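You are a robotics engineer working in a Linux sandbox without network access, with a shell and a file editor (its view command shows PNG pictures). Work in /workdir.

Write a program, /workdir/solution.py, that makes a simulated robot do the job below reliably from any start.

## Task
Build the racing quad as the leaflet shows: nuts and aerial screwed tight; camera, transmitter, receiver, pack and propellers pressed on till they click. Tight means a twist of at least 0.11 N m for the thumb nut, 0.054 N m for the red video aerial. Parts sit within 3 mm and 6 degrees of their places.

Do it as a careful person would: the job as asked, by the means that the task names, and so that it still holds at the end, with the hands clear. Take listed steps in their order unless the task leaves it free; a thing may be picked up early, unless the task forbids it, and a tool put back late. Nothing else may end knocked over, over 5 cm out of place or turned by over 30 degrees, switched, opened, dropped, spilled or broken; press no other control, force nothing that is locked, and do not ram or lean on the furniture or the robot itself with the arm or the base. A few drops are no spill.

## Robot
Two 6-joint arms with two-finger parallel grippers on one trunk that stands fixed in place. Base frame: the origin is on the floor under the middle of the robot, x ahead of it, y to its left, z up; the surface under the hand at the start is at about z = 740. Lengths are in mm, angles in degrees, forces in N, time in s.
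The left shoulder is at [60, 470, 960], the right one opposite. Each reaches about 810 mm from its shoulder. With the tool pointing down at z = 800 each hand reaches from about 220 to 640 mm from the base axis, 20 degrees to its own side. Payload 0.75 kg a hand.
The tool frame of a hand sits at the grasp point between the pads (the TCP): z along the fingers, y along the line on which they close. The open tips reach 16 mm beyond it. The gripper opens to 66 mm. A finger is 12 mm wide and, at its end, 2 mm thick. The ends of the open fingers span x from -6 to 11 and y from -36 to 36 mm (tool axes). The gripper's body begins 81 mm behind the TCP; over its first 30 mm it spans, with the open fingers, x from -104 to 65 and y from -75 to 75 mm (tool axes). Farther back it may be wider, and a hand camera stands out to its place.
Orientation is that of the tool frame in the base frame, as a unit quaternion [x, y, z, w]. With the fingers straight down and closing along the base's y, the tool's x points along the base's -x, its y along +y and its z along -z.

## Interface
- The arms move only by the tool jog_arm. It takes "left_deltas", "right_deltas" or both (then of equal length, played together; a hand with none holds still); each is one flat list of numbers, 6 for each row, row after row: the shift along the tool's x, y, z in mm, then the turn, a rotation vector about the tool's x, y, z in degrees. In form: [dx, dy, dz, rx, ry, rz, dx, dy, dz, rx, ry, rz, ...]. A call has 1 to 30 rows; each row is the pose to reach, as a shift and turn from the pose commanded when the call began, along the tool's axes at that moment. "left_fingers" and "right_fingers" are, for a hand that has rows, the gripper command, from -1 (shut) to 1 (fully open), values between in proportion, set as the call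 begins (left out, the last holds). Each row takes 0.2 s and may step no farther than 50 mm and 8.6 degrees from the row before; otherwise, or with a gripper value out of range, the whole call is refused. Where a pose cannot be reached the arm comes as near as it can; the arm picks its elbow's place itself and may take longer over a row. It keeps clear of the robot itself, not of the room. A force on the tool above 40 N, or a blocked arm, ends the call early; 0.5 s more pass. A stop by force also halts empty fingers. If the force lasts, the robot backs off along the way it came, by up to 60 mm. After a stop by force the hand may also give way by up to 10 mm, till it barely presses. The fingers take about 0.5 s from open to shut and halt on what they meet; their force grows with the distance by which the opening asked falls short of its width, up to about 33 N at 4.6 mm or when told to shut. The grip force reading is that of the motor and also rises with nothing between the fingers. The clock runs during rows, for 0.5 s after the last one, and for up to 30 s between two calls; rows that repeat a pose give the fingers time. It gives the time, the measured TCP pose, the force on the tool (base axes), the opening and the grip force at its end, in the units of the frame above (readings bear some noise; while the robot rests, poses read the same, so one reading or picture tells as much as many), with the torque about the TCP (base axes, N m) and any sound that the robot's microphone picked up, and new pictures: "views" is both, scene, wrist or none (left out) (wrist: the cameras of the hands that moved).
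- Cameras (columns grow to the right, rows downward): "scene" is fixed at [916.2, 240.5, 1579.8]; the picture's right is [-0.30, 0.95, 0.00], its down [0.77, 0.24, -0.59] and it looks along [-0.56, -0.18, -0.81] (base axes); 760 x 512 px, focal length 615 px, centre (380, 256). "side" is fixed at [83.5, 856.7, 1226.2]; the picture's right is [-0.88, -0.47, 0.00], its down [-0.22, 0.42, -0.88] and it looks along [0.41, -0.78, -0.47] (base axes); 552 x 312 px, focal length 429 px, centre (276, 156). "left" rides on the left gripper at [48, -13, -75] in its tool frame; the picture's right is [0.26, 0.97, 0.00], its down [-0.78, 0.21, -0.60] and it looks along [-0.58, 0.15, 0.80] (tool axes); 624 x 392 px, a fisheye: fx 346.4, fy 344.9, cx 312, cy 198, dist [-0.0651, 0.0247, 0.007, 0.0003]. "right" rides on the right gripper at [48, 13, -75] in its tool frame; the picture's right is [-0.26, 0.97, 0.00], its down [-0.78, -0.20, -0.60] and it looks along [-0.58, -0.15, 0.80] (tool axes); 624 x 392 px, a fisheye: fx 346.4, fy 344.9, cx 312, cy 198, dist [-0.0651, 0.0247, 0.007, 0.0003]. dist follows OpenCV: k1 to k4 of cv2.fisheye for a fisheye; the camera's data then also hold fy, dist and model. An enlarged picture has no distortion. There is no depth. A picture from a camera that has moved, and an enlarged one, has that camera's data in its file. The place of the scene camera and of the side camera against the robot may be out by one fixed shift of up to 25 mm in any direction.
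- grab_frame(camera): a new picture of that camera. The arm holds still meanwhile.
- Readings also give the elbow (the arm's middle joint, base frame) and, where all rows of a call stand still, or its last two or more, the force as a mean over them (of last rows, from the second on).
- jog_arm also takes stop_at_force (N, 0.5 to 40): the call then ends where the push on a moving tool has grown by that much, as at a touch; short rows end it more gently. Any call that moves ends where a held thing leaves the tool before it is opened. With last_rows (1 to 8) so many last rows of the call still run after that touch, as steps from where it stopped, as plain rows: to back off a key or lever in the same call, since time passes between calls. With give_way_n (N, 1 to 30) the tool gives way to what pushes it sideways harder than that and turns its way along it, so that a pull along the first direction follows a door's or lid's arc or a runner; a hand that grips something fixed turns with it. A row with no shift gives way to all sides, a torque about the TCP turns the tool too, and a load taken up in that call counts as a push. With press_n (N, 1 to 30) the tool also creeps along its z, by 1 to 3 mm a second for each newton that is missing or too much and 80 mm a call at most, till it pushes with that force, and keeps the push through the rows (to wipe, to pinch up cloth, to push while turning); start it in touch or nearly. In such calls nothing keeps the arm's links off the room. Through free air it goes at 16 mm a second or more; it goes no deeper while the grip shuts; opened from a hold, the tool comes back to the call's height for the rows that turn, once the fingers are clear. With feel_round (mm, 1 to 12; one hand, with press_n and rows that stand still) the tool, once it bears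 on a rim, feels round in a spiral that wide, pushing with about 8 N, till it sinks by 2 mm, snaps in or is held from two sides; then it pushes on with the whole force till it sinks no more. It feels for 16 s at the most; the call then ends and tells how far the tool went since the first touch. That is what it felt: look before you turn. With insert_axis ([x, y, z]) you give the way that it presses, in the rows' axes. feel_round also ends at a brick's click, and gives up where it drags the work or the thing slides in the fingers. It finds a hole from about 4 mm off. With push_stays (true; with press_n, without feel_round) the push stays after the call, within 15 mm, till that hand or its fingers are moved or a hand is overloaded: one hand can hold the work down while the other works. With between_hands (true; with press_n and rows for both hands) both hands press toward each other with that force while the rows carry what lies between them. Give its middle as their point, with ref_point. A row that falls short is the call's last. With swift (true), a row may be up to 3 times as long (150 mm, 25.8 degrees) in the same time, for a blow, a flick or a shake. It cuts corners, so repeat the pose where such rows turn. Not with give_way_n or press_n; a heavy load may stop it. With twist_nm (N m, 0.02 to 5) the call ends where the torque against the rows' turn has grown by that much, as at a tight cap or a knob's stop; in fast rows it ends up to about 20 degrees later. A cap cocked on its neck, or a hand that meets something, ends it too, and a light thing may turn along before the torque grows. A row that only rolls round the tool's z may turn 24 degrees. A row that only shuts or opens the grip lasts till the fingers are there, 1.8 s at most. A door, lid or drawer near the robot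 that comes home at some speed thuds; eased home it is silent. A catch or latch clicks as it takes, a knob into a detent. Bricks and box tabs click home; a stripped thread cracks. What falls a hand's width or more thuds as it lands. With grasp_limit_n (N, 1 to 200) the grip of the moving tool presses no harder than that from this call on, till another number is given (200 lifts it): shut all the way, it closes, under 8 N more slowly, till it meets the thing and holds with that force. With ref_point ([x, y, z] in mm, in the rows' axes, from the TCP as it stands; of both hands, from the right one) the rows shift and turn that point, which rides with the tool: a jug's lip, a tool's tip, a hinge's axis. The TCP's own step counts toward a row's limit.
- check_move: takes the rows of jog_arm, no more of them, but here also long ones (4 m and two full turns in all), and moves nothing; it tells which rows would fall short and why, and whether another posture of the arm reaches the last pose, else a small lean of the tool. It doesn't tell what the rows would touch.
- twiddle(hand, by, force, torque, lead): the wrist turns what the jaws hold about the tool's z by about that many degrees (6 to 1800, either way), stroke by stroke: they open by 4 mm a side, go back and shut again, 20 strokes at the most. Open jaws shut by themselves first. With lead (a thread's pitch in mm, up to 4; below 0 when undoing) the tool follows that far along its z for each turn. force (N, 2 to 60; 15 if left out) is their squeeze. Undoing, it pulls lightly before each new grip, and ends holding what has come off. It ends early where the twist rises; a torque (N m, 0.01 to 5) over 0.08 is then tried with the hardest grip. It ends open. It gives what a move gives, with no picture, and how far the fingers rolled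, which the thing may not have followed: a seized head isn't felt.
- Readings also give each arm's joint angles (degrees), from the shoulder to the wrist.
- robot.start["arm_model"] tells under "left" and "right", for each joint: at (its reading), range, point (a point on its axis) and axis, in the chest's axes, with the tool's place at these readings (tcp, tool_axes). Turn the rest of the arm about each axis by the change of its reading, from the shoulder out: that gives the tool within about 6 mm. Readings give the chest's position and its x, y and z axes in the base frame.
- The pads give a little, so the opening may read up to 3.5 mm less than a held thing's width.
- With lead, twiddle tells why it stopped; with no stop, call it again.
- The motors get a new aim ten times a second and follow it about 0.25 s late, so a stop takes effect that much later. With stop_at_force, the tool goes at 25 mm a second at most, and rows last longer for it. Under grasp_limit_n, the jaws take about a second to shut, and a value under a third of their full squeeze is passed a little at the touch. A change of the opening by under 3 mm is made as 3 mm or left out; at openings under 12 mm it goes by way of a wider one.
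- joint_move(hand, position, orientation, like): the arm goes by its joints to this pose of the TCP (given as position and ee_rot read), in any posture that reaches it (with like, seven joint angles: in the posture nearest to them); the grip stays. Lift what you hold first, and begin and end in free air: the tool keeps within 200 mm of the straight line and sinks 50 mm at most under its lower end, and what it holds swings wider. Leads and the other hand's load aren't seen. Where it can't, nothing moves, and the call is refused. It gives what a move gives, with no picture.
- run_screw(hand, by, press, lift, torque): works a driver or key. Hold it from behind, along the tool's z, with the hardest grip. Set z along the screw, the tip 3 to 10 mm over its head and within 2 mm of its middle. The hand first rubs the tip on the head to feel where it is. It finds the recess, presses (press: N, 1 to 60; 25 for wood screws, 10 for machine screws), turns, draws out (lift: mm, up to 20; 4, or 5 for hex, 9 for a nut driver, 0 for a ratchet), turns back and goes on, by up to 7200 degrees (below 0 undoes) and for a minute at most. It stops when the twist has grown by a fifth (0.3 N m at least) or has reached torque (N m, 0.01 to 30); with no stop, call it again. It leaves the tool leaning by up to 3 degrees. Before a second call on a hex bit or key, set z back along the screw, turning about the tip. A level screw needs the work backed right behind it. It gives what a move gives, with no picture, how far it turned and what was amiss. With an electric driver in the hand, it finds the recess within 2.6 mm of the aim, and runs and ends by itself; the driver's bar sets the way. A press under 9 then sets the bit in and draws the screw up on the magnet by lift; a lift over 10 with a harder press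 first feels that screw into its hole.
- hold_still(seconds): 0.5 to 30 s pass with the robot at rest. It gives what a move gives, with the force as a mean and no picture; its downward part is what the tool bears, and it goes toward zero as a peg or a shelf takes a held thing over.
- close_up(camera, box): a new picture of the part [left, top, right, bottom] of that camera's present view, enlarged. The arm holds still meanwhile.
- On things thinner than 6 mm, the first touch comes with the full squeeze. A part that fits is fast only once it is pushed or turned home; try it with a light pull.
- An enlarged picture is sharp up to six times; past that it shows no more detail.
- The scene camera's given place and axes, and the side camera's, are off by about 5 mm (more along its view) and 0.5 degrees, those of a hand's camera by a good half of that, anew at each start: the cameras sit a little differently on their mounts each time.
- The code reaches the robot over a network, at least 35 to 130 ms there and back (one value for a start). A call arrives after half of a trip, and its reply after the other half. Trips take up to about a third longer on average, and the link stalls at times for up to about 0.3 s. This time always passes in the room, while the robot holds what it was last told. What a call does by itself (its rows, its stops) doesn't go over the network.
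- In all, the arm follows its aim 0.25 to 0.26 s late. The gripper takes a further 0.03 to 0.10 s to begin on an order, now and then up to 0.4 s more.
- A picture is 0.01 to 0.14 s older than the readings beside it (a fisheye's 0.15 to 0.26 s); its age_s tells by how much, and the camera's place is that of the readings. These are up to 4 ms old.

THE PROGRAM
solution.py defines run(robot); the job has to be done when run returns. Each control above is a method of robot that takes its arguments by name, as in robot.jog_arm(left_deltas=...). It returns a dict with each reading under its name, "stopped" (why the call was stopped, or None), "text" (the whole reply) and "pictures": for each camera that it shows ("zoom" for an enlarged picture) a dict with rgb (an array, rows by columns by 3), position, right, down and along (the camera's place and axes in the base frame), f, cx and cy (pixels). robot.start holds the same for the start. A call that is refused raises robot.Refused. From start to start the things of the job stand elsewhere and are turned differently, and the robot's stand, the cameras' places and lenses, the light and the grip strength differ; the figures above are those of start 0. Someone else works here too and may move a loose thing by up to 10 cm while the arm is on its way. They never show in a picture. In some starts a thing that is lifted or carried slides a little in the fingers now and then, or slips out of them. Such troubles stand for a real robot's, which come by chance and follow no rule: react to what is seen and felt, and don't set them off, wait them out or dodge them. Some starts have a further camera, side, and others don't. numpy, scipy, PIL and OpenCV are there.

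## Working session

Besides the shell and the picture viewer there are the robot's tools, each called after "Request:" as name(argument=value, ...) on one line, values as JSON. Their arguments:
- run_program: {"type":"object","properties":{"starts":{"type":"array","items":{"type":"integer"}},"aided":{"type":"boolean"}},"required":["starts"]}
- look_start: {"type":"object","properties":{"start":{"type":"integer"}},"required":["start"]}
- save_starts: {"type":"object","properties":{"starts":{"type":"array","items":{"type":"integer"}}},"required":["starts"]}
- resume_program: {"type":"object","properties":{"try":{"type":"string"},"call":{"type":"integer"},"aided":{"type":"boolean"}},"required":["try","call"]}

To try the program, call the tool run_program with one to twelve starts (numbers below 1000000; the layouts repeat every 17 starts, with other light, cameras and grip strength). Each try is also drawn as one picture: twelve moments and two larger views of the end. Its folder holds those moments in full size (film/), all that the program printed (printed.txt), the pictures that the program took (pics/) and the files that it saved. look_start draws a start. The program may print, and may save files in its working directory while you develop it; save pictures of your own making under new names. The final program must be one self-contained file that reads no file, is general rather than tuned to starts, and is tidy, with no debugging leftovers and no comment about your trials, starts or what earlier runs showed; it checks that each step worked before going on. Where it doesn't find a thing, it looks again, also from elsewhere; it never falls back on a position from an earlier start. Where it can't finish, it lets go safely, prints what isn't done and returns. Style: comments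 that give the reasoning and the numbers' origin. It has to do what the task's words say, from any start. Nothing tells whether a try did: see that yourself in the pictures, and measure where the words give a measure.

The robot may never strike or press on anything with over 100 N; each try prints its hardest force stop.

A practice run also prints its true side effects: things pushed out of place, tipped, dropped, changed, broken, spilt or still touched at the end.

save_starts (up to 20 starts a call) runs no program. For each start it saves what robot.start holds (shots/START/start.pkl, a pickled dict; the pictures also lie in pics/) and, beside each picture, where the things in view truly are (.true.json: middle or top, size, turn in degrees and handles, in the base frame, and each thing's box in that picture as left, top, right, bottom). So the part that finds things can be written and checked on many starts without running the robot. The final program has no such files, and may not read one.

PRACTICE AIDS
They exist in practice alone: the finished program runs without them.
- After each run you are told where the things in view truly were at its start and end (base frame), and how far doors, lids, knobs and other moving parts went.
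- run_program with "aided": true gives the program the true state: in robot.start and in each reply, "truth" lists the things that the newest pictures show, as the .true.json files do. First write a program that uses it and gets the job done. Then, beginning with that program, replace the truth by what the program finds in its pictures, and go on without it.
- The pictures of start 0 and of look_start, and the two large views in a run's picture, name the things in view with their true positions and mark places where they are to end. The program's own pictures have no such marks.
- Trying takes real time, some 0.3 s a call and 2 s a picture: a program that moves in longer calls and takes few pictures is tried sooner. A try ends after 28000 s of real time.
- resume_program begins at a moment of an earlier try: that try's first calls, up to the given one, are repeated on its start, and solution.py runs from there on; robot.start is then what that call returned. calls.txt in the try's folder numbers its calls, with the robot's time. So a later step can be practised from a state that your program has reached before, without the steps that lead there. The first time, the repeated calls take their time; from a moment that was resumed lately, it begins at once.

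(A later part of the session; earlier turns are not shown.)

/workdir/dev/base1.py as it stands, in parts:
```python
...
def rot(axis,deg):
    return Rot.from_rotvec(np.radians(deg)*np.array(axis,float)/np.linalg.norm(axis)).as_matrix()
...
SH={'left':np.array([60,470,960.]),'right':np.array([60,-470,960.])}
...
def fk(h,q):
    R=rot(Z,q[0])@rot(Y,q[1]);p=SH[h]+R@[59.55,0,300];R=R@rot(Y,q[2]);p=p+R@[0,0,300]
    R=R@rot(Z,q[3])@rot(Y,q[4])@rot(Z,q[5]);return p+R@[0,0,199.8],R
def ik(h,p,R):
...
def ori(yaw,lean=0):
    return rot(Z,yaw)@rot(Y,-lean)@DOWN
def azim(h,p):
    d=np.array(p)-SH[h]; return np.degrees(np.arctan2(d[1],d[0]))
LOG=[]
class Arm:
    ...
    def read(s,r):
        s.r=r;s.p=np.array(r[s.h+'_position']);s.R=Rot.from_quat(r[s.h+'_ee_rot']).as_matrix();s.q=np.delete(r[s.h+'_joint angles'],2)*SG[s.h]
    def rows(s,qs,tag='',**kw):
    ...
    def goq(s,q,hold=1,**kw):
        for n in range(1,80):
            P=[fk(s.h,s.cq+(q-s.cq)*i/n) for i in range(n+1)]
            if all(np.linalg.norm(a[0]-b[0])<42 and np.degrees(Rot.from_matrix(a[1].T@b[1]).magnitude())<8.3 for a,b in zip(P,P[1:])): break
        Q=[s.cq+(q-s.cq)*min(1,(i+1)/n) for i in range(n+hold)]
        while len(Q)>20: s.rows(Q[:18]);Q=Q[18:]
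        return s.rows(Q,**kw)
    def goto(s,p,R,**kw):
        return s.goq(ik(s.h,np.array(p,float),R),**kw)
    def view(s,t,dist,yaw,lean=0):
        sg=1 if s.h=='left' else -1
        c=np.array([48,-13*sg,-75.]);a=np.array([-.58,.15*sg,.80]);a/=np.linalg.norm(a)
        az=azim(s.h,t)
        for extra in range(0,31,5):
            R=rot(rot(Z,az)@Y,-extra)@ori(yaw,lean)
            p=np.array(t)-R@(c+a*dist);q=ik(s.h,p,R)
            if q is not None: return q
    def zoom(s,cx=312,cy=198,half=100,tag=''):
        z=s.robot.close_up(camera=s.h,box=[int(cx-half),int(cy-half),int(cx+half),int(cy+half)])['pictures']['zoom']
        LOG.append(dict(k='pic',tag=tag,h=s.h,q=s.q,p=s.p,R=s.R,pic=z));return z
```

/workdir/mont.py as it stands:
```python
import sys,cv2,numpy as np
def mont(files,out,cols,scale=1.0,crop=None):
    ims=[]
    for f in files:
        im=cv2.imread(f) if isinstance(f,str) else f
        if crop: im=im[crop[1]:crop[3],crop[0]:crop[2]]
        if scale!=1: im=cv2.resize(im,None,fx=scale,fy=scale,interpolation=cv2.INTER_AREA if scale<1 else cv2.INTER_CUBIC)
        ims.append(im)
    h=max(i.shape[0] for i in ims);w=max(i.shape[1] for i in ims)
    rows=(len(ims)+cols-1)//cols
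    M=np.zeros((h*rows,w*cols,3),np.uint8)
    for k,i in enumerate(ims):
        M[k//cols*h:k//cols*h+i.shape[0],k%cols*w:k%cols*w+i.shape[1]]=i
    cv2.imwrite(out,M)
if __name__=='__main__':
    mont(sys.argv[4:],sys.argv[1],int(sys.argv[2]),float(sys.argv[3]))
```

```bash
cd /workdir; cat > dev/grid0.py <<'E'
import numpy as np, cv2, json, pickle, sys
from scipy.spatial.transform import Rotation as Rot
def load(f):
    d=json.load(open(f.replace('.png','.json')));d['rgb']=cv2.imread(f)[:,:,::-1].copy();return d
def campose(d):
    R=np.array([d['right'],d['down'],d['along']],float).T
    u,_,v=np.linalg.svd(R);return u@v,np.array(d['position'],float)
def rv(w): return Rot.from_rotvec(w).as_matrix()
def ridges(d,dist):
    im=d['rgb'].astype(np.float32)
    g=np.log(im.mean(2)+8)
    s=float(np.clip(.55*d['f']/dist,1.3,4))
    b=cv2.GaussianBlur(g,(0,0),s)
    gx=cv2.Sobel(b,cv2.CV_32F,1,0)/8;gy=cv2.Sobel(b,cv2.CV_32F,0,1)/8
    xx=cv2.Sobel(gx,cv2.CV_32F,1,0)/8;yy=cv2.Sobel(gy,cv2.CV_32F,0,1)/8;xy=cv2.Sobel(gx,cv2.CV_32F,0,1)/8
    root=np.sqrt((xx-yy)**2+4*xy**2);lam=(xx+yy-root)/2
    c=cv2.GaussianBlur(im,(0,0),3);sat=(c.max(2)-c.min(2))/(c.max(2)+1)
    bad=(np.hypot(gx,gy)*s>.06)|(sat>.28)|(c.mean(2)<60)
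    k=int(4*s)|1
    bad=cv2.dilate(bad.astype(np.uint8),np.ones((k,k),np.uint8))>0
    bad[:6]=bad[-6:]=True;bad[:,:6]=bad[:,-6:]=True
    st=-lam*s*s
    v,u=np.nonzero((st>.003)&~bad)
    th=.5*np.arctan2(2*xy[v,u],(xx-yy)[v,u])+np.pi/2
    n=np.c_[np.cos(th),np.sin(th)]
    t=-(gx[v,u]*n[:,0]+gy[v,u]*n[:,1])/lam[v,u]
    ok=np.abs(t)<.6
    P=(np.c_[u,v]+t[:,None]*n)[ok];w=np.minimum(st[v,u][ok],.015)
    return P,n[ok],w
def gridpose(d,R,c,pitch,z0=749.,span=7.,origin=(0,0),dbg=False):
    h=c[2]-z0;dist=h/max(.4,-R[2,2])
    P,n,w=ridges(d,dist)
    ray=lambda P:np.c_[(P[:,0]-d['cx'])/d['f'],(P[:,1]-d['cy'])/d['f'],np.ones(len(P))]
    a=ray(P);r=a@R.T;r2=ray(P+np.c_[-n[:,1],n[:,0]])@R.T
    t=r2[:,:2]/r2[:,2:]-r[:,:2]/r[:,2:];t/=np.linalg.norm(t,axis=1)[:,None]
    ok=(r[:,2]<-.45*np.linalg.norm(r,axis=1))
    fam=[np.nonzero(ok&(np.abs(t[:,k])<.3))[0] for k in (0,1)]
    if min(map(len,fam))<100: return None
    A=np.radians(np.arange(-span,span+.01,.5));S=np.zeros((2,len(A),len(A)))
    for k in (0,1):
        i=fam[k];i=i[np.argsort(-w[i])[:2500]];q=r[i]
        for ig,g in enumerate(A):
            qq=q@rv([0,0,g]).T
            sg=1 if k==0 else -1
            z=qq[:,2]*np.cos(A)[:,None]+sg*qq[:,1-k]*np.sin(A)[:,None]
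            u=np.clip(qq[:,k]/-z*h/1.0+600,0,1198)+1200*np.arange(len(A))[:,None]
            ui=u.astype(int);f=u-ui;W=np.broadcast_to(w[i],u.shape)
            H=np.bincount(ui.ravel(),(W*(1-f)).ravel(),1200*len(A))+np.bincount(ui.ravel()+1,(W*f).ravel(),1200*len(A))
            H=H.reshape(len(A),-1)
            S[k,ig]=((H-cv2.blur(H,(9,1)))**2).sum(1)
        S[k]/=S[k].max()
    ig=np.argmax(S[0].max(1)+S[1].max(1))
    R=rv([A[S[0,ig].argmax()],A[S[1,ig].argmax()],0])@rv([0,0,A[ig]])@R
    r=a@R.T;U=r[:,:2]/-r[:,2:]
    hs=h*np.arange(.85,1.15,.003)
    F=[(w[fam[k]]*np.exp(2j*np.pi*(U[fam[k],k]*hs[:,None])/pitch)).sum(1) for k in (0,1)]
    i=np.argmax(abs(F[0])+abs(F[1]))
    c=c.copy();c[2]=z0+hs[i]
    for k in (0,1):
        x=origin[k]-np.angle(F[k][i])/2/np.pi*pitch;c[k]=x+pitch*np.round((c[k]-x)/pitch)
    idx=np.r_[fam[0],fam[1]];K=np.r_[np.zeros(len(fam[0]),int),np.ones(len(fam[1]),int)];a=a[idx];w=w[idx];I=np.arange(len(idx))
    for sc in (3,2,1.5,1,.7,.5,.5,.4,.4):
        r=a@R.T;L=(z0-c[2])/r[:,2];Xw=c+r*L[:,None]
        e=(Xw[I,K]-np.array(origin)[K]+pitch/2)%pitch-pitch/2
        N=np.eye(3)[K].copy();N[:,2]=-r[I,K]/r[:,2]
        J=np.c_[np.cross(r*L[:,None],N),N]
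        W=w*np.clip(1-(e/sc/1.5)**2,0,1)**2
        H=J.T@(J*W[:,None]);x=-np.linalg.solve(H,J.T@(W*e))
        R=rv(x[:3])@R;c=c+x[3:]
    inl=np.abs(e)<.5
    return R,c,dict(n=[int(inl[K==k].sum()) for k in (0,1)],frac=round(w[inl].sum()/w.sum(),2),rms=round(e[inl].std(),3),H=H/W.mean(),P=P[idx],inl=inl)
if __name__=='__main__':
    np.set_printoptions(precision=2,suppress=True,linewidth=200)
    import time
    L=pickle.load(open('runs/006_start3/log.pkl','rb'))
    for l in L:
        if l['k']=='pic' and l['tag']=='grid':
            R,c=campose(l['pic'])
            for pitch in (20,25):
                t=time.time();o=gridpose(l['pic'],R,c,pitch)
                if o: print(pitch,l['h'],Rot.from_matrix(o[0]@R.T).as_rotvec(degrees=True),o[1]-c,o[2]['n'],o[2]['frac'],o[2]['rms'],round(time.time()-t,2))
E
python3 dev/grid0.py | cut -c1-100
```

```text
20 right [-0.8   0.71  0.47] [-0.48  9.38  3.66] [3589, 3030] 0.68 0.202 0.24
25 right [0.89 0.66 0.48] [  9.2    4.82 -24.16] [779, 563] 0.13 0.175 0.23
20 right [-0.96  1.55  0.59] [ 1.32 10.09  3.54] [4365, 4075] 0.7 0.209 0.25
25 right [-1.08  1.52  0.61] [ 7.17 -6.23 12.29] [1207, 734] 0.15 0.195 0.24
20 right [-1.22  0.78  0.65] [  0.41 -10.08   1.98] [3106, 2590] 0.65 0.198 0.22
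25 right [-0.86  2.66  0.89] [  0.46 -16.98  43.65] [570, 794] 0.14 0.235 0.22
20 right [-1.31 -0.13  0.83] [ -0.95 -11.58  -0.23] [3529, 2801] 0.71 0.202 0.23
25 right [-1.34 -0.16  0.79] [  9.53 -10.71  19.54] [878, 836] 0.2 0.167 0.21
20 right [-1.44  0.53  0.38] [-0.76  9.44  2.27] [3685, 2863] 0.63 0.204 0.22
25 right [-0.98 -0.27  0.19] [-2.44  8.3  15.53] [465, 867] 0.13 0.193 0.23
20 right [-1.66  1.28  0.56] [ 1.46 10.21  1.12] [3374, 2764] 0.66 0.186 0.21
25 right [-1.98  0.74  0.81] [ 0.89 11.3  40.55] [739, 602] 0.13 0.272 0.22
20 right [-1.43  0.43  0.31] [ -0.01 -10.66   0.47] [4395, 3998] 0.68 0.195 0.23
25 right [-0.19 -0.22  0.37] [ 2.1  -7.46 49.69] [2311, 910] 0.28 0.235 0.27
20 right [-0.48  1.34  1.11] [ 0.49 10.11  1.93] [2429, 1885] 0.68 0.197 0.18
25 right [-0.59  1.36  1.03] [-1.64  3.73 30.81] [505, 309] 0.14 0.158 0.16
20 left [-1.83 -3.25 -3.65] [12.07  8.47 -0.72] [2711, 2358] 0.83 0.178 0.15
25 left [-1.83 -3.24 -3.65] [ 0.39 19.73 57.97] [2608, 2241] 0.8 0.194 0.15
20 left [-1.07 -3.89 -4.16] [-10.65   5.98   2.91] [2178, 1795] 0.7 0.177 0.18
25 left [-3.33 -2.13 -4.16] [-2.74  0.1  47.05] [426, 414] 0.15 0.246 0.16
20 left [-0.82 -3.64 -4.4 ] [-6.3   6.8   2.56] [2425, 2173] 0.71 0.218 0.17
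25 left [-0.68 -4.25 -4.04] [-5.64 -0.43 -8.37] [891, 896] 0.32 0.182 0.18
20 left [-1.1  -2.5  -4.34] [-4.    1.37  5.71] [3478, 3057] 0.84 0.185 0.16
25 left [-1.1  -2.51 -4.33] [ 7.18 -1.76 -8.02] [1195, 1135] 0.32 0.109 0.17
20 left [-2.83 -3.97 -3.34] [-6.5   3.29  7.45] [3776, 3382] 0.83 0.197 0.18
25 left [-2.54 -4.24 -3.33] [ -4.22 -12.16  33.24] [567, 694] 0.17 0.14 0.19
20 left [-1.52 -3.7  -4.  ] [7.64 1.22 6.74] [3711, 3244] 0.86 0.186 0.18
25 left [-1.51 -3.67 -4.01] [ 1.12  8.79 -4.84] [1112, 1404] 0.32 0.139 0.18
20 left [ 0.38 -3.27 -3.38] [-2.51  3.39  6.02] [3110, 2395] 0.87 0.186 0.19
25 left [-0.39 -5.14 -2.52] [-10.75  -3.09  -4.52] [731, 754] 0.27 0.2 0.17
20 left [-1.83 -2.6  -5.16] [-10.91 -15.13   3.07] [1898, 1269] 0.8 0.188 0.16
25 left [-1.4  -0.57 -5.96] [-10.48  -1.56   1.96] [355, 330] 0.18 0.235 0.14
```

```bash
cd /workdir; cat > dev/cal0.py <<'E'
import sys;sys.path.insert(0,'dev')
from grid0 import *
from base1 import fk,ik,rot
np.set_printoptions(precision=2,suppress=True,linewidth=200)
out={}
for s in (3,4,6,9):
    L=pickle.load(open(f'runs/006_start{s}/log.pkl','rb'));D=[];hist={'left':[],'right':[]}
    for l in L:
        if l['k']=='move': hist[l['h']].append(l['q'])
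        if l['k']=='pic':
            R,c=campose(l['pic']);o=gridpose(l['pic'],R,c,20.)
            if o: D.append(dict(h=l['h'],tag=l['tag'],q=l['q'],p=l['p'],R=l['R'],Rc=R,c=c,Rg=o[0],cg=o[1],frac=o[2]['frac'],n=o[2]['n'],hist=np.array(hist[l['h']])))
    out[s]=D
    print(s,[float(d['frac']) for d in D])
    if s in (3,4):
      for d in D:
        if d['tag']=='back': print(Rot.from_matrix(d['Rg']@d['Rc'].T).as_rotvec(degrees=True),d['cg']-d['c'], d['R'].T@(d['c']-d['p']))
pickle.dump(out,open('dev/cal0.pkl','wb'))
E
python3 dev/cal0.py
```

```text
3 [0.6800000071525574, 0.699999988079071, 0.6499999761581421, 0.7099999785423279, 0.6299999952316284, 0.6600000262260437, 0.6800000071525574, 0.6800000071525574, 0.6499999761581421, 0.7099999785423279, 0.699999988079071, 0.6899999976158142, 0.6700000166893005, 0.6499999761581421, 0.699999988079071, 0.6499999761581421, 0.6800000071525574, 0.6899999976158142, 0.6899999976158142, 0.6700000166893005, 0.8299999833106995, 0.699999988079071, 0.7099999785423279, 0.8399999737739563, 0.8299999833106995, 0.8600000143051147, 0.8700000047683716, 0.800000011920929]
[-1.01  0.76  0.64] [  0.6  -10.3    1.92] [ 47.36  12.49 -74.78]
[-1.04  0.78  0.64] [  0.58 -10.53   1.94] [ 46.97  12.61 -74.77]
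[-0.98  0.73  0.65] [  0.74 -10.47   1.99] [ 47.5   12.47 -74.38]
[-1.03  0.77  0.62] [  0.38 -10.31   1.83] [ 47.24  12.31 -74.97]
[-1.05  0.77  0.63] [0.67 9.49 2.  ] [ 47.34  12.56 -74.5 ]
[-1.02  0.73  0.6 ] [  0.8  -10.22   2.41] [ 47.43  12.62 -74.56]
[-1.04  0.77  0.63] [  0.6  -10.54   1.94] [ 47.32  12.63 -74.56]
[-1.05  0.73  0.62] [0.34 9.53 2.05] [ 47.26  12.84 -74.48]
[-1.02  0.74  0.64] [  0.44 -10.58   2.01] [ 47.39  12.47 -74.57]
[-0.86  0.56  0.65] [  1.05 -10.1    1.86] [ 47.44  12.45 -74.56]
[-1.05  0.76  0.62] [0.55 9.6  2.21] [ 47.12  12.49 -74.49]
[-1.03  0.76  0.63] [  0.57 -10.68   1.85] [ 47.33  12.96 -74.89]
4 [0.8299999833106995, 0.8700000047683716, 0.6700000166893005, 0.8100000023841858, 0.6800000071525574, 0.8999999761581421, 0.8700000047683716, 0.7699999809265137, 0.7400000095367432, 0.6600000262260437, 0.7900000214576721, 0.7400000095367432, 0.7300000190734863, 0.7400000095367432, 0.75, 0.6899999976158142, 0.7099999785423279, 0.7400000095367432, 0.7400000095367432, 0.6800000071525574, 0.7099999785423279, 0.7200000286102295, 0.7200000286102295, 0.7200000286102295, 0.6800000071525574, 0.6899999976158142, 0.699999988079071, 0.699999988079071]
[ 0.3  -3.28  1.15] [ 6.71 -9.73 -4.01] [ 48.95  12.67 -74.56]
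[ 0.15 -3.06  1.26] [ 7.56 10.57 -3.43] [ 49.01  12.48 -74.77]
[ 0.29 -3.26  1.19] [ 6.79 10.37 -4.31] [ 49.27  12.1  -74.9 ]
[ 0.33 -3.3   1.16] [ 6.63 -9.49 -3.68] [ 48.93  11.98 -74.57]
[ 0.25 -3.3   1.14] [ 6.69 -9.53 -4.18] [ 49.22  12.09 -74.98]
[ 0.3  -3.27  1.13] [ 7.12 -9.25 -3.78] [ 49.73  12.24 -74.67]
[ 0.38 -3.22  1.03] [ 6.54 -9.23 -3.69] [ 49.02  12.13 -74.46]
[ 0.25 -3.21  1.19] [ 7.1  10.69 -3.76] [ 49.58  12.14 -74.69]
[ 0.25 -3.25  1.18] [ 7.   10.27 -4.04] [ 49.41  12.29 -74.78]
[ 0.31 -3.23  1.15] [ 6.79 -9.79 -3.78] [ 49.08  12.56 -74.67]
[ 0.3  -3.28  1.15] [ 6.82 -9.74 -4.16] [ 49.25  12.39 -74.67]
[ 0.22 -3.19  1.19] [ 7.07 10.59 -3.75] [ 49.35  12.22 -74.57]
6 [0.6600000262260437, 0.6100000143051147, 0.5099999904632568, 0.6700000166893005, 0.5899999737739563, 0.6200000047683716, 0.6000000238418579, 0.699999988079071, 0.6000000238418579, 0.6100000143051147, 0.6100000143051147, 0.6200000047683716, 0.6100000143051147, 0.5799999833106995, 0.5899999737739563, 0.6100000143051147, 0.5799999833106995, 0.6100000143051147, 0.6000000238418579, 0.6000000238418579, 0.6000000238418579, 0.5699999928474426, 0.6600000262260437, 0.7599999904632568, 0.7900000214576721, 0.6700000166893005, 0.699999988079071, 0.5199999809265137]
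9 [0.5400000214576721, 0.7099999785423279, 0.7400000095367432, 0.5899999737739563, 0.6700000166893005, 0.7099999785423279, 0.6899999976158142, 0.5099999904632568, 0.6299999952316284, 0.6100000143051147, 0.6499999761581421, 0.6299999952316284, 0.6200000047683716, 0.6399999856948853, 0.6399999856948853, 0.6299999952316284, 0.6200000047683716, 0.6100000143051147, 0.6399999856948853, 0.6299999952316284, 0.6499999761581421, 0.8100000023841858, 0.9100000262260437, 0.7099999785423279, 0.8799999952316284, 0.6800000071525574, 0.8500000238418579, 0.7599999904632568]
```

```bash
cd /workdir; cat > dev/cal1.py <<'E'
import sys;sys.path.insert(0,'dev')
from grid0 import *
from base1 import fk,ik,rot,SH,X,Y,Z
from scipy.optimize import least_squares
import os,glob
np.set_printoptions(precision=2,suppress=True,linewidth=200)
out=pickle.load(open('dev/cal0.pkl','rb'))
if 0 not in out:
    st=pickle.load(open('shots/0/start.pkl','rb'));D=[]
    for i,f in enumerate(sorted(glob.glob('runs/005_start0/pics/*zoom.png'))):
        h='left' if i<48 else 'right';d=load(f);R,c=campose(d)
        R0,c0=campose(st['pictures'][h]);p0=np.array(st[h+'_position']);T0=Rot.from_quat(st[h+'_ee_rot']).as_matrix()
        Rm=T0.T@R0;cm=T0.T@(c0-p0);T=R@Rm.T;p=c-T@cm
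        try: o=gridpose(d,R,c,20.)
        except Exception: o=None
        q=ik(h,p,T)
        if o and q is not None and o[2]['frac']>.5 and min(o[2]['n'])>1000: D.append(dict(h=h,tag='grid',i=i,q=q,p=p,R=T,Rc=R,c=c,Rg=o[0],cg=o[1],frac=o[2]['frac']))
    out[0]=D;pickle.dump(out,open('dev/cal0.pkl','wb'))
def levers(h,q):
    R=rot(Z,q[0]);a2=R@Y;R=R@rot(Y,q[1]);e=R@[59.55,0,300];R=R@rot(Y,q[2]);w=e+R@[0,0,300];a4=R@Z
    R=R@rot(Z,q[3]);a5=R@Y;R=R@rot(Y,q[4]);t=w+R@[0,0,100]
    g=-Z;tq=lambda o,a,pts:sum(m*np.cross(x-o,g)@a for m,x in pts)/1000
    P=[(.8,e*.6),(.5,(e+w)/2),(.9,t)]
    return np.array([tq(0,a2,P),tq(e,a2,P[1:]),tq(w,a4,P[2:]),tq(w,a5,P[2:])])*9.81
def model(x,d):
    q=d['q']+x[:6];q[[1,2,3,4]]+=x[6:10]*levers(d['h'],d['q'])
    q=q+x[21:27]*(d['q']-[0,30,90,0,70,0])/57.3
    p,R=fk(d['h'],q);p0,R0=fk(d['h'],d['q'])
    p=p+(d['p']-p0)
    Rm=R0.T@d['Rc'];cm=R0.T@(d['c']-d['p'])
    Rc=R@rv(np.radians(x[10:13]))@Rm;c=p+R@(cm+x[13:16])
    B=rv(np.radians([x[19],x[20],0]))
    return B@Rc,SH[d['h']]+B@(c-SH[d['h']])+x[16:19]
def fit(D,sig,org):
    def res(x,xy):
        r=[]
        for d in D:
            R,c=model(x,d);e=d['cg']-c+[org[0],org[1],0];e[:2]=((e[:2]+10)%20-10)*xy
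            r+=list(Rot.from_matrix(d['Rg']@R.T).as_rotvec(degrees=True)/.1)+list(e/.4)
        return np.r_[r,x/sig]
    x=np.zeros(len(sig))
    for xy in (0,.1,1):
        x=least_squares(res,x,args=(xy,),loss='soft_l1',x_scale=sig,max_nfev=8).x
    r=res(x,1)[:-len(sig)].reshape(-1,6)*[.1,.1,.1,.4,.4,.4]
    return x,r
for name,sig in (('off+sag+mount',np.r_[[3]*6,[.5]*4,[.4]*3,[2]*3,[.01]*3,[.01]*2,[.01]*6]),('+base',np.r_[[3]*6,[.5]*4,[.4]*3,[2]*3,[5]*3,[.5]*2,[.01]*6]),('+gain',np.r_[[3]*6,[.5]*4,[.4]*3,[2]*3,[.01]*3,[.01]*2,[1]*6])):
  print(name)
  for s,org in ((0,(0,0)),(3,(0,10)),(4,(10,0)),(9,(10,10))):
    for h in ('left','right'):
        D=[d for d in out[s] if d['h']==h and d['tag']=='grid']
        x,r=fit(D,sig,org)
        print(s,h,len(D),np.median(abs(r),0)*1.48,x[:6],x[6:10],x[10:13],x[13:16],x[16:21] if name=='+base' else x[21:] if name=='+gain' else '')
E
time python3 dev/cal1.py
```

```text
off+sag+mount
0 left 31 [0.17 0.24 0.16 2.07 1.45 0.88] [ 1.62 -1.22  0.06 -4.43 -0.93 -1.6 ] [0.03 0.34 0.06 0.41] [ 0.18  0.1  -0.05] [1.58 0.19 2.78] 
0 right 23 [0.28 0.22 0.08 2.93 1.8  1.34] [ 2.47  1.   -0.82 -7.64  3.61 -2.86] [ 0.12 -0.82 -0.11  0.83] [ 0.01  0.17 -0.  ] [-4.42 -2.49  6.81] 
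3 left 8 [0.39 0.22 0.21 1.39 0.77 0.44] [-1.66 -2.23  1.56  1.78 -3.51  1.73] [ 0.05  0.23 -0.    0.02] [ 0.12 -0.16  0.03] [0.38 0.05 0.31] 
3 right 8 [0.15 0.15 0.08 0.29 0.59 0.4 ] [ 0.14  0.32 -0.54 -0.73  2.08 -0.12] [ 0.03 -0.21  0.55  0.43] [-0.25 -0.08 -0.  ] [ 0.42  0.19 -0.05] 
4 left 8 [0.13 0.06 0.09 0.48 1.06 0.42] [-0.15 -1.39  0.64 -0.21 -0.9   2.46] [0.07 0.06 0.5  0.34] [-0.17 -0.16  0.01] [-2.08  1.38  3.12] 
4 right 8 [0.13 0.31 0.08 1.36 3.12 0.26] [ 0.2   1.77 -0.66 -2.34 -1.35  0.59] [ 0.01 -0.91 -0.02  0.15] [-0.03  0.18 -0.08] [-3.25  2.59  1.26] 
9 left 8 [0.12 0.11 0.15 0.7  0.98 0.51] [ 0.62 -0.9  -0.06 -1.81  0.31 -1.56] [ 0.05  0.12 -0.01  0.17] [ 0.    0.42 -0.07] [ 0.6   1.01 -2.94] 
9 right 8 [0.14 0.09 0.1  0.4  0.5  0.53] [ 1.13 -0.76  1.   -2.99 -0.04  3.69] [ 0.11 -0.44  0.35  0.54] [0.18 0.01 0.06] [ 3.48 -0.36 -0.26] 
+base
0 left 31 [0.2  0.17 0.1  0.57 0.5  0.65] [ 1.24 -0.89  0.27 -4.06 -0.1  -2.17] [ 0.09 -0.35 -0.02  0.53] [ 0.18  0.03 -0.05] [1.42 0.08 3.69] [-4.6   4.69  0.1  -0.27  0.32]
0 right 23 [0.32 0.29 0.1  1.01 1.28 0.99] [ 2.43 -0.46  0.21 -7.45  2.22 -2.76] [ 0.06 -0.15 -0.02  0.22] [0.   0.14 0.  ] [-4.76 -2.73  3.07] [ 5.5   4.05 -3.4  -0.34  0.01]
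3 left 8 [0.23 0.13 0.16 0.67 0.52 0.41] [-1.01 -1.16  0.93  1.83 -3.26  2.33] [0.03 0.02 0.01 0.1 ] [ 0.25 -0.23  0.04] [ 0.79 -0.26 -0.5 ] [-6.71 -0.94  0.83 -0.1   0.  ]
3 right 8 [0.1  0.13 0.04 0.29 0.46 0.45] [ 0.29 -0.22  0.22 -0.44  1.93 -0.09] [ 0.03 -0.25  0.49  0.55] [-0.31 -0.15 -0.  ] [0.29 0.3  2.85] [ 2.84 -0.1   2.46 -0.28 -0.1 ]
4 left 8 [0.09 0.11 0.12 0.16 0.23 0.3 ] [ 0.18 -1.11  0.42 -0.02 -0.6   2.76] [ 0.06 -0.11  0.3   0.33] [-0.21 -0.13  0.01] [-2.41  1.76  2.19] [-4.11 -0.83 -1.15 -0.03  0.24]
4 right 8 [0.11 0.15 0.11 0.35 0.51 0.31] [ 0.81 -0.56  0.03 -2.51 -2.12  1.19] [ 0.05 -0.34  0.16  0.4 ] [-0.19  0.2  -0.04] [-2.35  1.84  3.92] [ 8.84  2.2   0.5  -0.22  0.43]
9 left 8 [0.08 0.09 0.14 0.16 0.22 0.14] [ 0.66  0.29 -0.3  -1.76  0.56 -1.53] [ 0.01 -0.1  -0.15  0.18] [ 0.02  0.4  -0.06] [ 0.44  1.17 -3.43] [-2.94  1.68  1.09 -0.2  -0.15]
9 right 8 [0.12 0.1  0.06 0.15 0.2  0.25] [ 0.86 -0.07  0.57 -2.65 -0.34  3.27] [ 0.03 -0.21  0.43  0.66] [ 0.14 -0.04  0.08] [ 3.72 -0.8   1.24] [ -0.65 -18.09   3.24  -0.25  -0.23]
+gain
0 left 31 [0.17 0.25 0.24 1.76 1.13 1.07] [ 1.83 -1.48  1.65 -4.44 -1.25 -1.59] [ 0.05 -0.11  0.04 -0.14] [ 0.18  0.1  -0.06] [1.72 0.47 2.19] [ 0.53 -0.87 -1.06 -0.19 -0.9   0.02]
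0 right 23 [0.25 0.26 0.22 1.36 1.54 0.98] [ 2.92  1.14 -1.48 -7.64  3.81 -2.9 ] [ 0.02 -0.33 -0.12  3.14] [ 0.01  0.2  -0.  ] [-4.75 -2.57  7.42] [-0.62  2.95  2.71  0.69  2.11 -0.03]
3 left 8 [0.26 0.11 0.12 1.02 1.7  0.58] [-1.47 -1.87  1.34  1.74 -3.52  1.75] [-0.    0.26  0.    0.03] [ 0.26 -0.21  0.04] [ 0.84 -0.46  0.48] [ 0.17 -0.04 -0.27 -0.08 -0.19 -0.05]
3 right 8 [0.1  0.15 0.09 0.39 0.2  0.3 ] [ 0.2  -0.91 -0.27 -0.73  2.4  -0.11] [ 0.2  -0.36  0.32  0.93] [-0.28 -0.07  0.  ] [0.36 0.14 1.54] [-0.07 -0.46  0.21 -0.57  0.27 -0.06]
4 left 8 [0.1  0.05 0.05 0.21 0.57 0.51] [ 0.13 -0.21  0.66 -0.2  -0.94  2.5 ] [-0.11  0.04 -0.03 -0.12] [-0.17 -0.19  0.01] [-1.9   1.28  2.86] [ 0.34  0.2  -0.54 -0.51 -0.49 -0.01]
4 right 8 [0.14 0.27 0.14 0.55 0.53 0.6 ] [ 0.91  1.8  -2.47 -2.38 -0.98  0.77] [ 0.02 -0.41  0.    0.68] [-0.07  0.22 -0.03] [-2.02  1.33  2.94] [-0.79  0.6   0.91  0.15  0.85 -0.11]
9 left 8 [0.11 0.09 0.13 0.15 0.37 0.41] [ 1.04 -0.11  0.15 -1.83  0.38 -1.6 ] [-0.08  0.03 -0.05 -0.05] [ 0.01  0.4  -0.07] [ 0.64  1.13 -2.71] [ 0.6   0.29 -0.3   0.35 -0.38 -0.02]
9 right 8 [0.11 0.09 0.04 0.47 0.4  0.46] [ 0.97 -0.53 -0.14 -3.   -0.16  3.65] [ 0.07 -0.01  0.24  0.11] [0.2  0.02 0.07] [ 2.76 -0.11 -0.61] [ 0.21  0.05  0.12 -0.37 -0.26 -0.04]
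real	1m15.168s
user	1m13.641s
sys	0m0.727s
```

```bash
cd /workdir
cat > dev/views0.py <<'E'
import sys;sys.path.insert(0,'dev')
src=open('dev/cal1.py').read();exec(src[:src.index("for name,sig in")])
from base1 import fk
sig=np.r_[[3]*6,[.5]*4,[.4]*3,[2]*3,[5]*3,[.5]*2,[.01]*6]
XS={h:fit([d for d in out[0] if d['h']==h],sig,(0,0))[0] for h in ('left','right')}
st=pickle.load(open('shots/0/start.pkl','rb'));V=[]
F=sorted(glob.glob('runs/005_start0/pics/*zoom.png'))+[f'runs/004_start0/pics/{i:03d}_zoom.png' for i in (17,20,23,27,30,34)]
for i,f in enumerate(F):
    h='right' if 48<=i<72 else 'left';d=load(f);R,c=campose(d)
    R0,c0=campose(st['pictures'][h]);p0=np.array(st[h+'_position']);T0=Rot.from_quat(st[h+'_ee_rot']).as_matrix()
    Rm=T0.T@R0;cm=T0.T@(c0-p0);T=R@Rm.T;p=c-T@cm;q=ik(h,p,T)
    if q is None: V.append(None);print(i,'no ik');continue
    R,c=model(XS[h],dict(h=h,q=q,p=p,R=T,Rc=R,c=c));g=False
    try:
        o=gridpose(d,R,c,20.,span=1.5)
        if o and o[2]['frac']>.5 and min(o[2]['n'])>700 and np.linalg.norm(o[1]-c)<6: R,c=o[:2];g=True
    except Exception: pass
    d.update(R=R,c=c,grid=g,h=h);V.append(d)
print([i for i,v in enumerate(V) if v and not v['grid']])
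pickle.dump(V,open('dev/views0.pkl','wb'))
E
python3 dev/views0.py
cat > dev/ortho.py <<'E'
import numpy as np,cv2,pickle
def ortho(v,o,ex,ey,xr,yr,s,tick=10):
    u,w=np.meshgrid(np.arange(xr[0],xr[1],1/s),np.arange(yr[1],yr[0],-1/s))
    P=(np.array(o)+u[...,None]*np.array(ex)+w[...,None]*np.array(ey)-v['c'])@v['R']
    im=cv2.remap(v['rgb'][:,:,::-1],(P[...,0]/P[...,2]*v['f']+v['cx']).astype('f'),(P[...,1]/P[...,2]*v['f']+v['cy']).astype('f'),cv2.INTER_CUBIC).copy()
    for x in range(int(np.ceil(xr[0]/tick))*tick,int(xr[1]),tick):
        cv2.putText(im,str(x),(int((x-xr[0])*s)-8,10),0,.33,(0,0,255),1)
        for y in range(int(np.ceil(yr[0]/tick))*tick,int(yr[1]),tick):
            cv2.drawMarker(im,(int(round((x-xr[0])*s)),int(round((yr[1]-y)*s))),(255,0,255),0,4)
            cv2.putText(im,str(y),(0,int((yr[1]-y)*s)+4),0,.33,(0,0,255),1)
    return im
E
python3 - <<'E'
import sys;sys.path.insert(0,'dev')
from ortho import *
from mont import mont
V=pickle.load(open('dev/views0.pkl','rb'))
mont([ortho(V[i],[470,100,757],[1,0,0],[0,1,0],(-100,100),(-45,45),7) for i in (0,75)],'pics/m.png',1)
E
```

```text
42 no ik
45 no ik
72 no ik
77 no ik
[30, 31, 32, 33, 34, 35, 36, 37, 38, 39, 40, 41]
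```

View /workdir/pics/m.png

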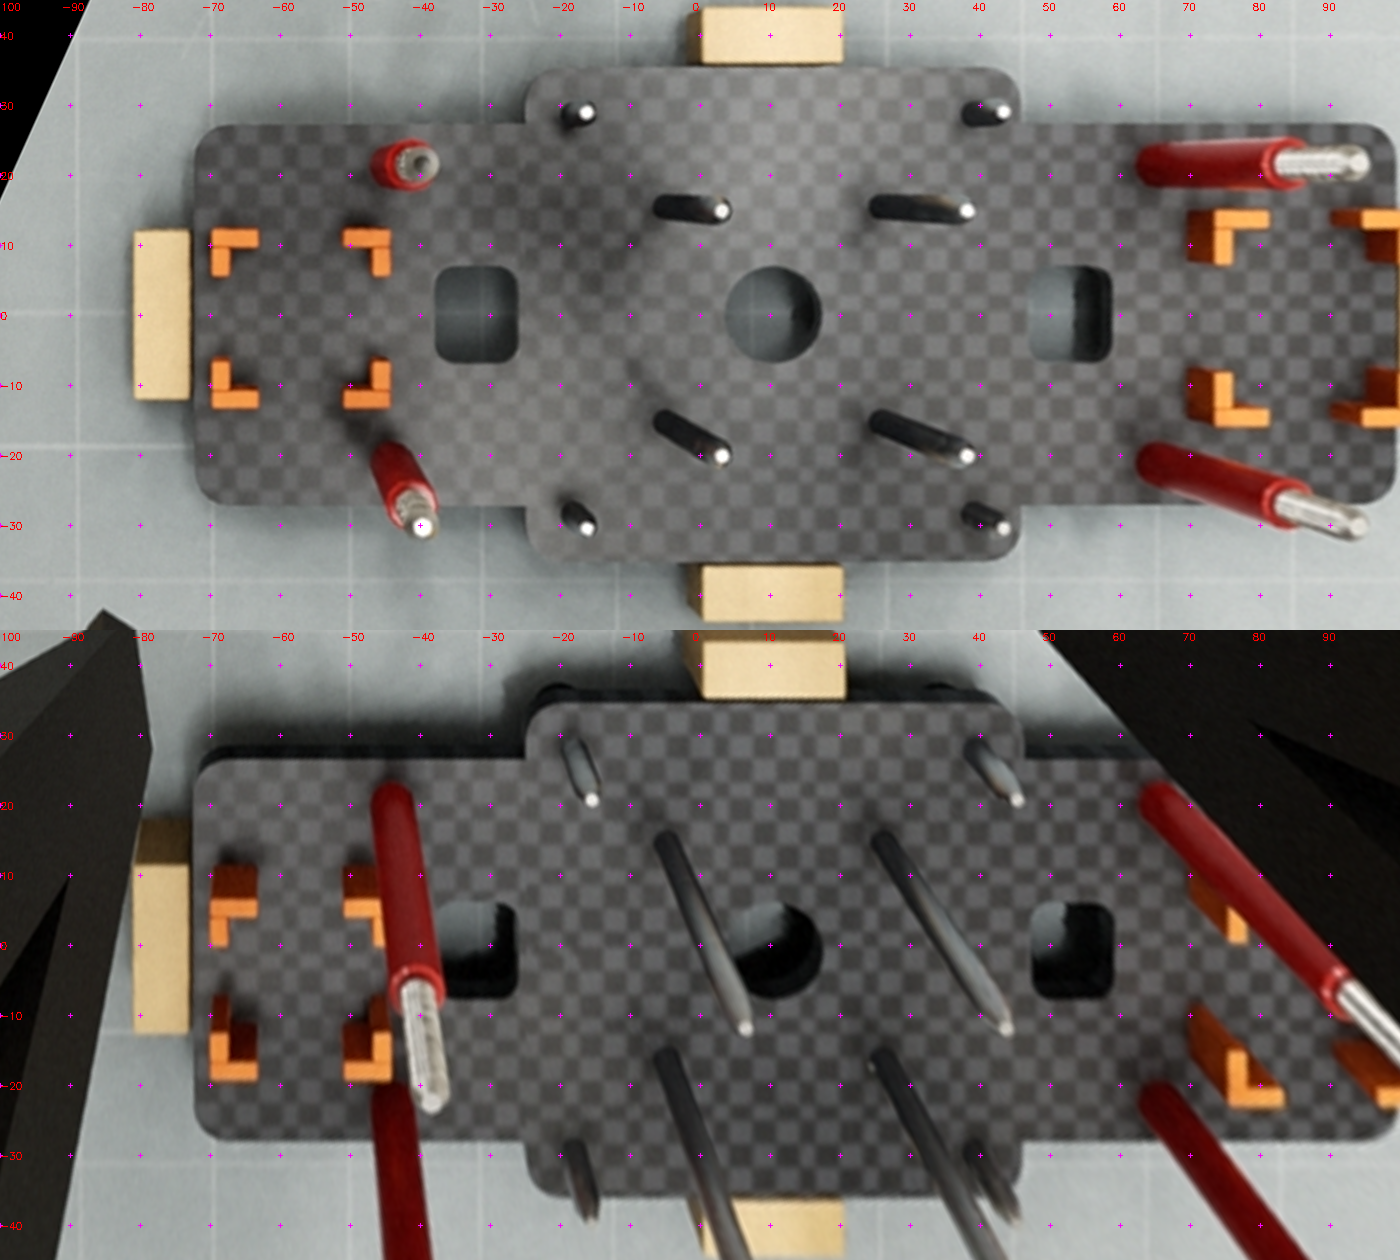

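```bash
cd /workdir; python3 - <<'E'
import sys;sys.path.insert(0,'dev')
from ortho import *
from mont import mont
V=pickle.load(open('dev/views0.pkl','rb'))
def ax(d): d=np.radians(d);return [np.cos(d),np.sin(d),0],[-np.sin(d),np.cos(d),0]
a=ortho(V[18],[446,396,762],*ax(-90),(-65,65),(-18,18),7)
b=ortho(V[26],[570,404,760],*ax(90),(-65,65),(-32,32),7)
c=ortho(V[6],[519,207,753.5],*ax(-171+90),(-25,25),(-25,25),10,5)
d=ortho(V[56],[523,-15,775],*ax(-173+90),(-45,45),(-20,20),7)
e=ortho(V[60],[420,-217,768],*ax(90),(-65,65),(-40,22),5)
t=np.radians(13);f=ortho(V[36],[317,107,750],[-np.cos(t),0,-np.sin(t)],[0,-1,0],(-32,32),(-25,25),9,5)
M=np.zeros((1150,1560,3),np.uint8)
def put(i,x,y): M[y:y+i.shape[0],x:x+i.shape[1]]=i
put(a,0,0);put(b,0,255);put(c,915,0);put(d,915,505);put(e,900,800);put(f,0,700)
cv2.imwrite('pics/m.png',M)
E
```

```text
(no output)
```

View /workdir/pics/m.png

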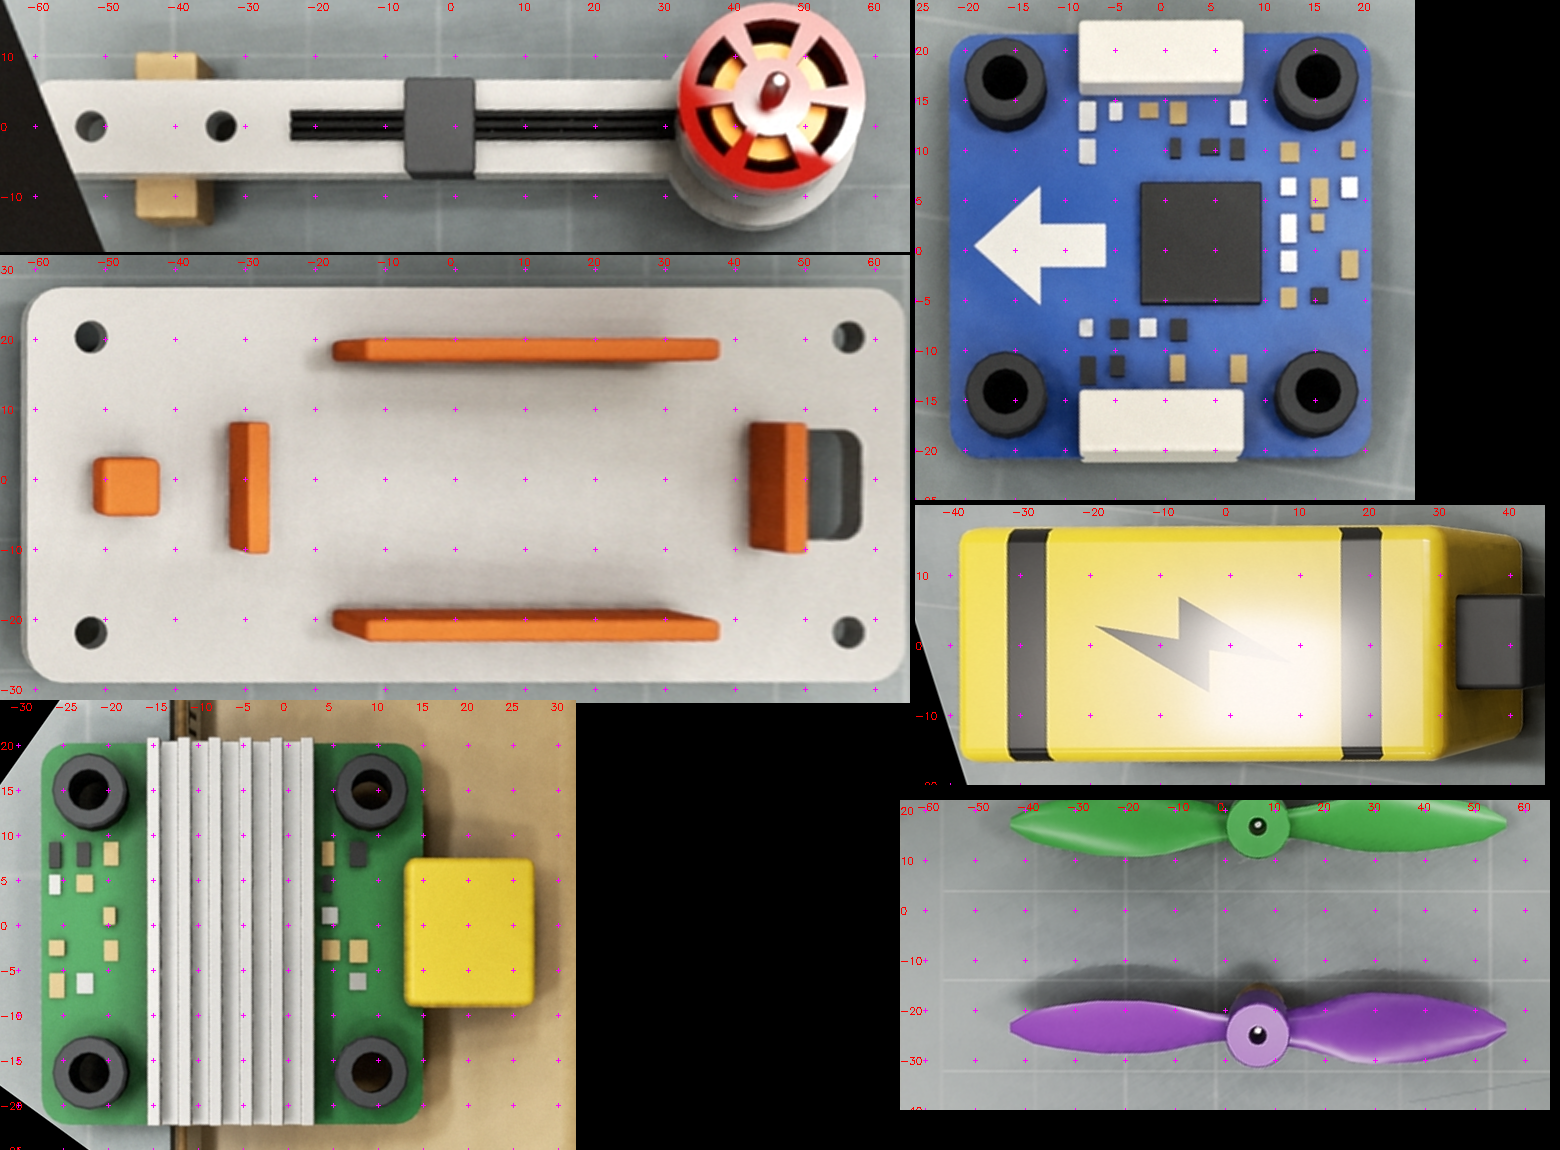

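```bash
cd /workdir; cat dev/base1.py > solution.py; cat >> solution.py <<'E'
def run(robot):
  try:
    L=Arm(robot,'left');Rr=Arm(robot,'right')
    Rr.goto([250,-400,1000],ori(0))
    def tour(A,items):
        for name,t,half,dist in items:
            az=azim(A.h,t)
            for yaw,lean in ((-140,0),(-70,5),(0,-15),(0,15),(70,0),(140,5)):
                q=A.view(t,dist,az+yaw,lean)
                if q is None: print('no view',name,yaw,lean);continue
                A.goq(q);A.zoom(half=half,tag=name)
    L.goto([350,250,950],ori(-30))
    tour(L,[('rx',[508,160,755],80,200),('vtx',[434,140,760],80,200),('esc',[505,64,753],90,200),('armside',[290,305,750],130,210)])
    L.goto([400,250,900],ori(0))
    def side(t,half):
        d=robot.start['pictures']['side'];v=np.array(t)-d['position'];u=d['cx']+d['f']*(v@d['right'])/(v@d['along']);w=d['cy']+d['f']*(v@d['down'])/(v@d['along'])
        LOG.append(dict(k='pic',tag='side',h='left',q=L.q,p=L.p,R=L.R,pic=robot.close_up(camera='side',box=[int(u-half),int(max(0,w-half)),int(u+half),int(w+half)])['pictures']['zoom']))
    d=robot.start['pictures']['side'];v=np.array([400,250,900])-d['position'];az=np.degrees(np.arctan2(v[1],v[0]));print(d['position'],az)
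    for yaw in (az+90,az):
        L.goto([400,250,840],rot(rot(Z,az)@Y,25)@ori(yaw));side(L.p-70*L.R[:,2],75)
    L.goto([300,400,1000],ori(0))
    tour(Rr,[('cam',[329,-108,758],80,200)])
    for A,p in ((Rr,[400,-230,830]),(L,[400,50,830])):
        A.goto([p[0],p[1],900],ori(0,10));A.goto(p,ori(0,10))
        for f in (1,.3,-.3,-.7,-1):
            A.rows([A.cq]*5,fingers=f);print(f,A.r[A.h+'_grip_width'],A.r[A.h+'_grip_force']);A.zoom(312,198,195,tag='finger');A.zoom(312,150,130,tag='finger')
        A.goto([250,p[1]+np.sign(p[1])*250,1000],ori(0))
    A=Rr;rng=np.random.default_rng(1);p0=np.array([470,-80,850.]);R0=ori(30,15);A.goto(p0,R0)
    for k in range(6):
        t=p0+rng.uniform(-2,2,3)
        for it in range(6):
            n=1 if k<3 else 4
            q=ik(A.h,A.cp+(t-A.p),R0);A.rows([A.cq+(q-A.cq)*(i+1)/n for i in range(n)]+[q]*(k%3),tag='fine');LOG[-1]['tgt']=t
        A.rows([A.cq]*5,tag='fine');LOG[-1]['tgt']=t
    for k in range(30):
        A.rows([ik(A.h,A.cp+[0,0,-1 if k<15 else 1],R0)],tag='down')
  finally:
    pickle.dump(LOG,open('log.pkl','wb'))
E
```

```text
(no output)
```

Request:
run_program(starts=[3])

```text
start 3: the program crashed; ended at 123 s after 77 calls; force stops 0; side effects: none; picture: runs/007_start3/film.png
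truly, at the start (base frame, mm): motor arm middle [290.0, 305.0, 750.0], turned -90.0 degrees; motor arm middle [404.0, 246.0, 768.0], turned -90.0 degrees; motor arm middle [446.0, 246.0, 768.0], turned -90.0 degrees; motor arm middle [488.0, 246.0, 768.0], turned -90.0 degrees; speed controller middle [505.0, 64.0, 753.0], turned -53.0 degrees; flight controller middle [612.0, 50.0, 753.0], turned 115.0 degrees; top plate middle [570.0, 254.0, 763.0], turned 0.0 degrees; nose camera middle [329.0, -108.0, 758.0], turned -171.0 degrees; video transmitter middle [434.0, 140.0, 760.0], turned -96.0 degrees; thumb nut middle [493.0, -231.0, 754.0], turned -16.0 degrees; thumb nut middle [371.0, -120.0, 754.0], turned -134.0 degrees; thumb nut middle [331.0, -3.0, 754.0], turned 49.0 degrees; thumb nut middle [497.0, -188.0, 754.0], turned 100.0 degrees; satellite receiver middle [508.0, 160.0, 755.0], turned -166.0 degrees; yellow race pack middle [613.0, -132.0, 762.0], turned 175.0 degrees; red video aerial middle [560.0, -320.0, 786.0], turned -90.0 degrees
truly, at the end (base frame, mm): motor arm middle [290.0, 305.0, 750.0], turned -90.0 degrees; motor arm middle [404.0, 246.0, 768.0], turned -90.0 degrees; motor arm middle [446.0, 246.0, 768.0], turned -90.0 degrees; motor arm middle [488.0, 246.0, 768.0], turned -90.0 degrees; speed controller middle [505.0, 64.0, 753.0], turned -53.0 degrees; flight controller middle [612.0, 50.0, 753.0], turned 115.0 degrees; top plate middle [570.0, 254.0, 763.0], turned 0.0 degrees; nose camera middle [329.0, -108.0, 758.0], turned -171.0 degrees; video transmitter middle [434.0, 140.0, 760.0], turned -96.0 degrees; thumb nut middle [493.0, -231.0, 754.0], turned -16.0 degrees; thumb nut middle [371.0, -120.0, 754.0],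 turned -134.0 degrees; thumb nut middle [331.0, -3.0, 754.0], turned 49.0 degrees; thumb nut middle [497.0, -188.0, 754.0], turned 100.0 degrees; satellite receiver middle [508.0, 160.0, 755.0], turned -166.0 degrees; yellow race pack middle [613.0, -132.0, 762.0], turned 175.0 degrees; red video aerial middle [560.0, -320.0, 786.0], turned -90.0 degrees
[  98.9 -813.2 1151.5] 74.1877902297833
1 66.0 0.1
Traceback (most recent call last):
  File "solution.py", line 87, in run
    A.rows([A.cq]*5,fingers=f);print(f,A.r[A.h+'_grip_width'],A.r[A.h+'_grip_force']);A.zoom(312,198,195,tag='finger');A.zoom(312,150,130,tag='finger')
                                                                                      ~~~~~~^^^^^^^^^^^^^^^^^^^^^^^^^^
  File "solution.py", line 60, in zoom
    z=s.robot.close_up(camera=s.h,box=[int(cx-half),int(cy-half),int(cx+half),int(cy+half)])['pictures']['zoom']
      ~~~~~~~~~~~~~~~~^^^^^^^^^^^^^^^^^^^^^^^^^^^^^^^^^^^^^^^^^^^^^^^^^^^^^^^^^^^^^^^^^^^^^^
Refused: 393 is not a number from 0 to 392
```

```bash
cd /workdir; python3 - <<'E'
import pickle,numpy as np,sys
sys.path.insert(0,'dev')
from base1 import *
from mont import mont
np.set_printoptions(precision=1,suppress=True,linewidth=200)
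L=pickle.load(open('runs/007_start3/log.pkl','rb'))
M=[l for l in L if l['tag']=='fine']
for k in range(6): print(*[l['p']-l['tgt'] for l in M[7*k:7*k+7]])
M=[l for l in L if l['tag']=='down']
print(*[l['p']-M[0]['p'] for l in M])
P=[l['pic']['rgb'][:,:,::-1] for l in L if l['tag']=='finger']
S=[l['pic']['rgb'][:,:,::-1] for l in L if l['tag']=='side']
mont([P[0],P[4],P[8],P[10],S[0],S[1]],'pics/m.png',3,.85)
E
```

```text
Traceback (most recent call last):
  File "<stdin>", line 13, in <module>
IndexError: list index out of range
```

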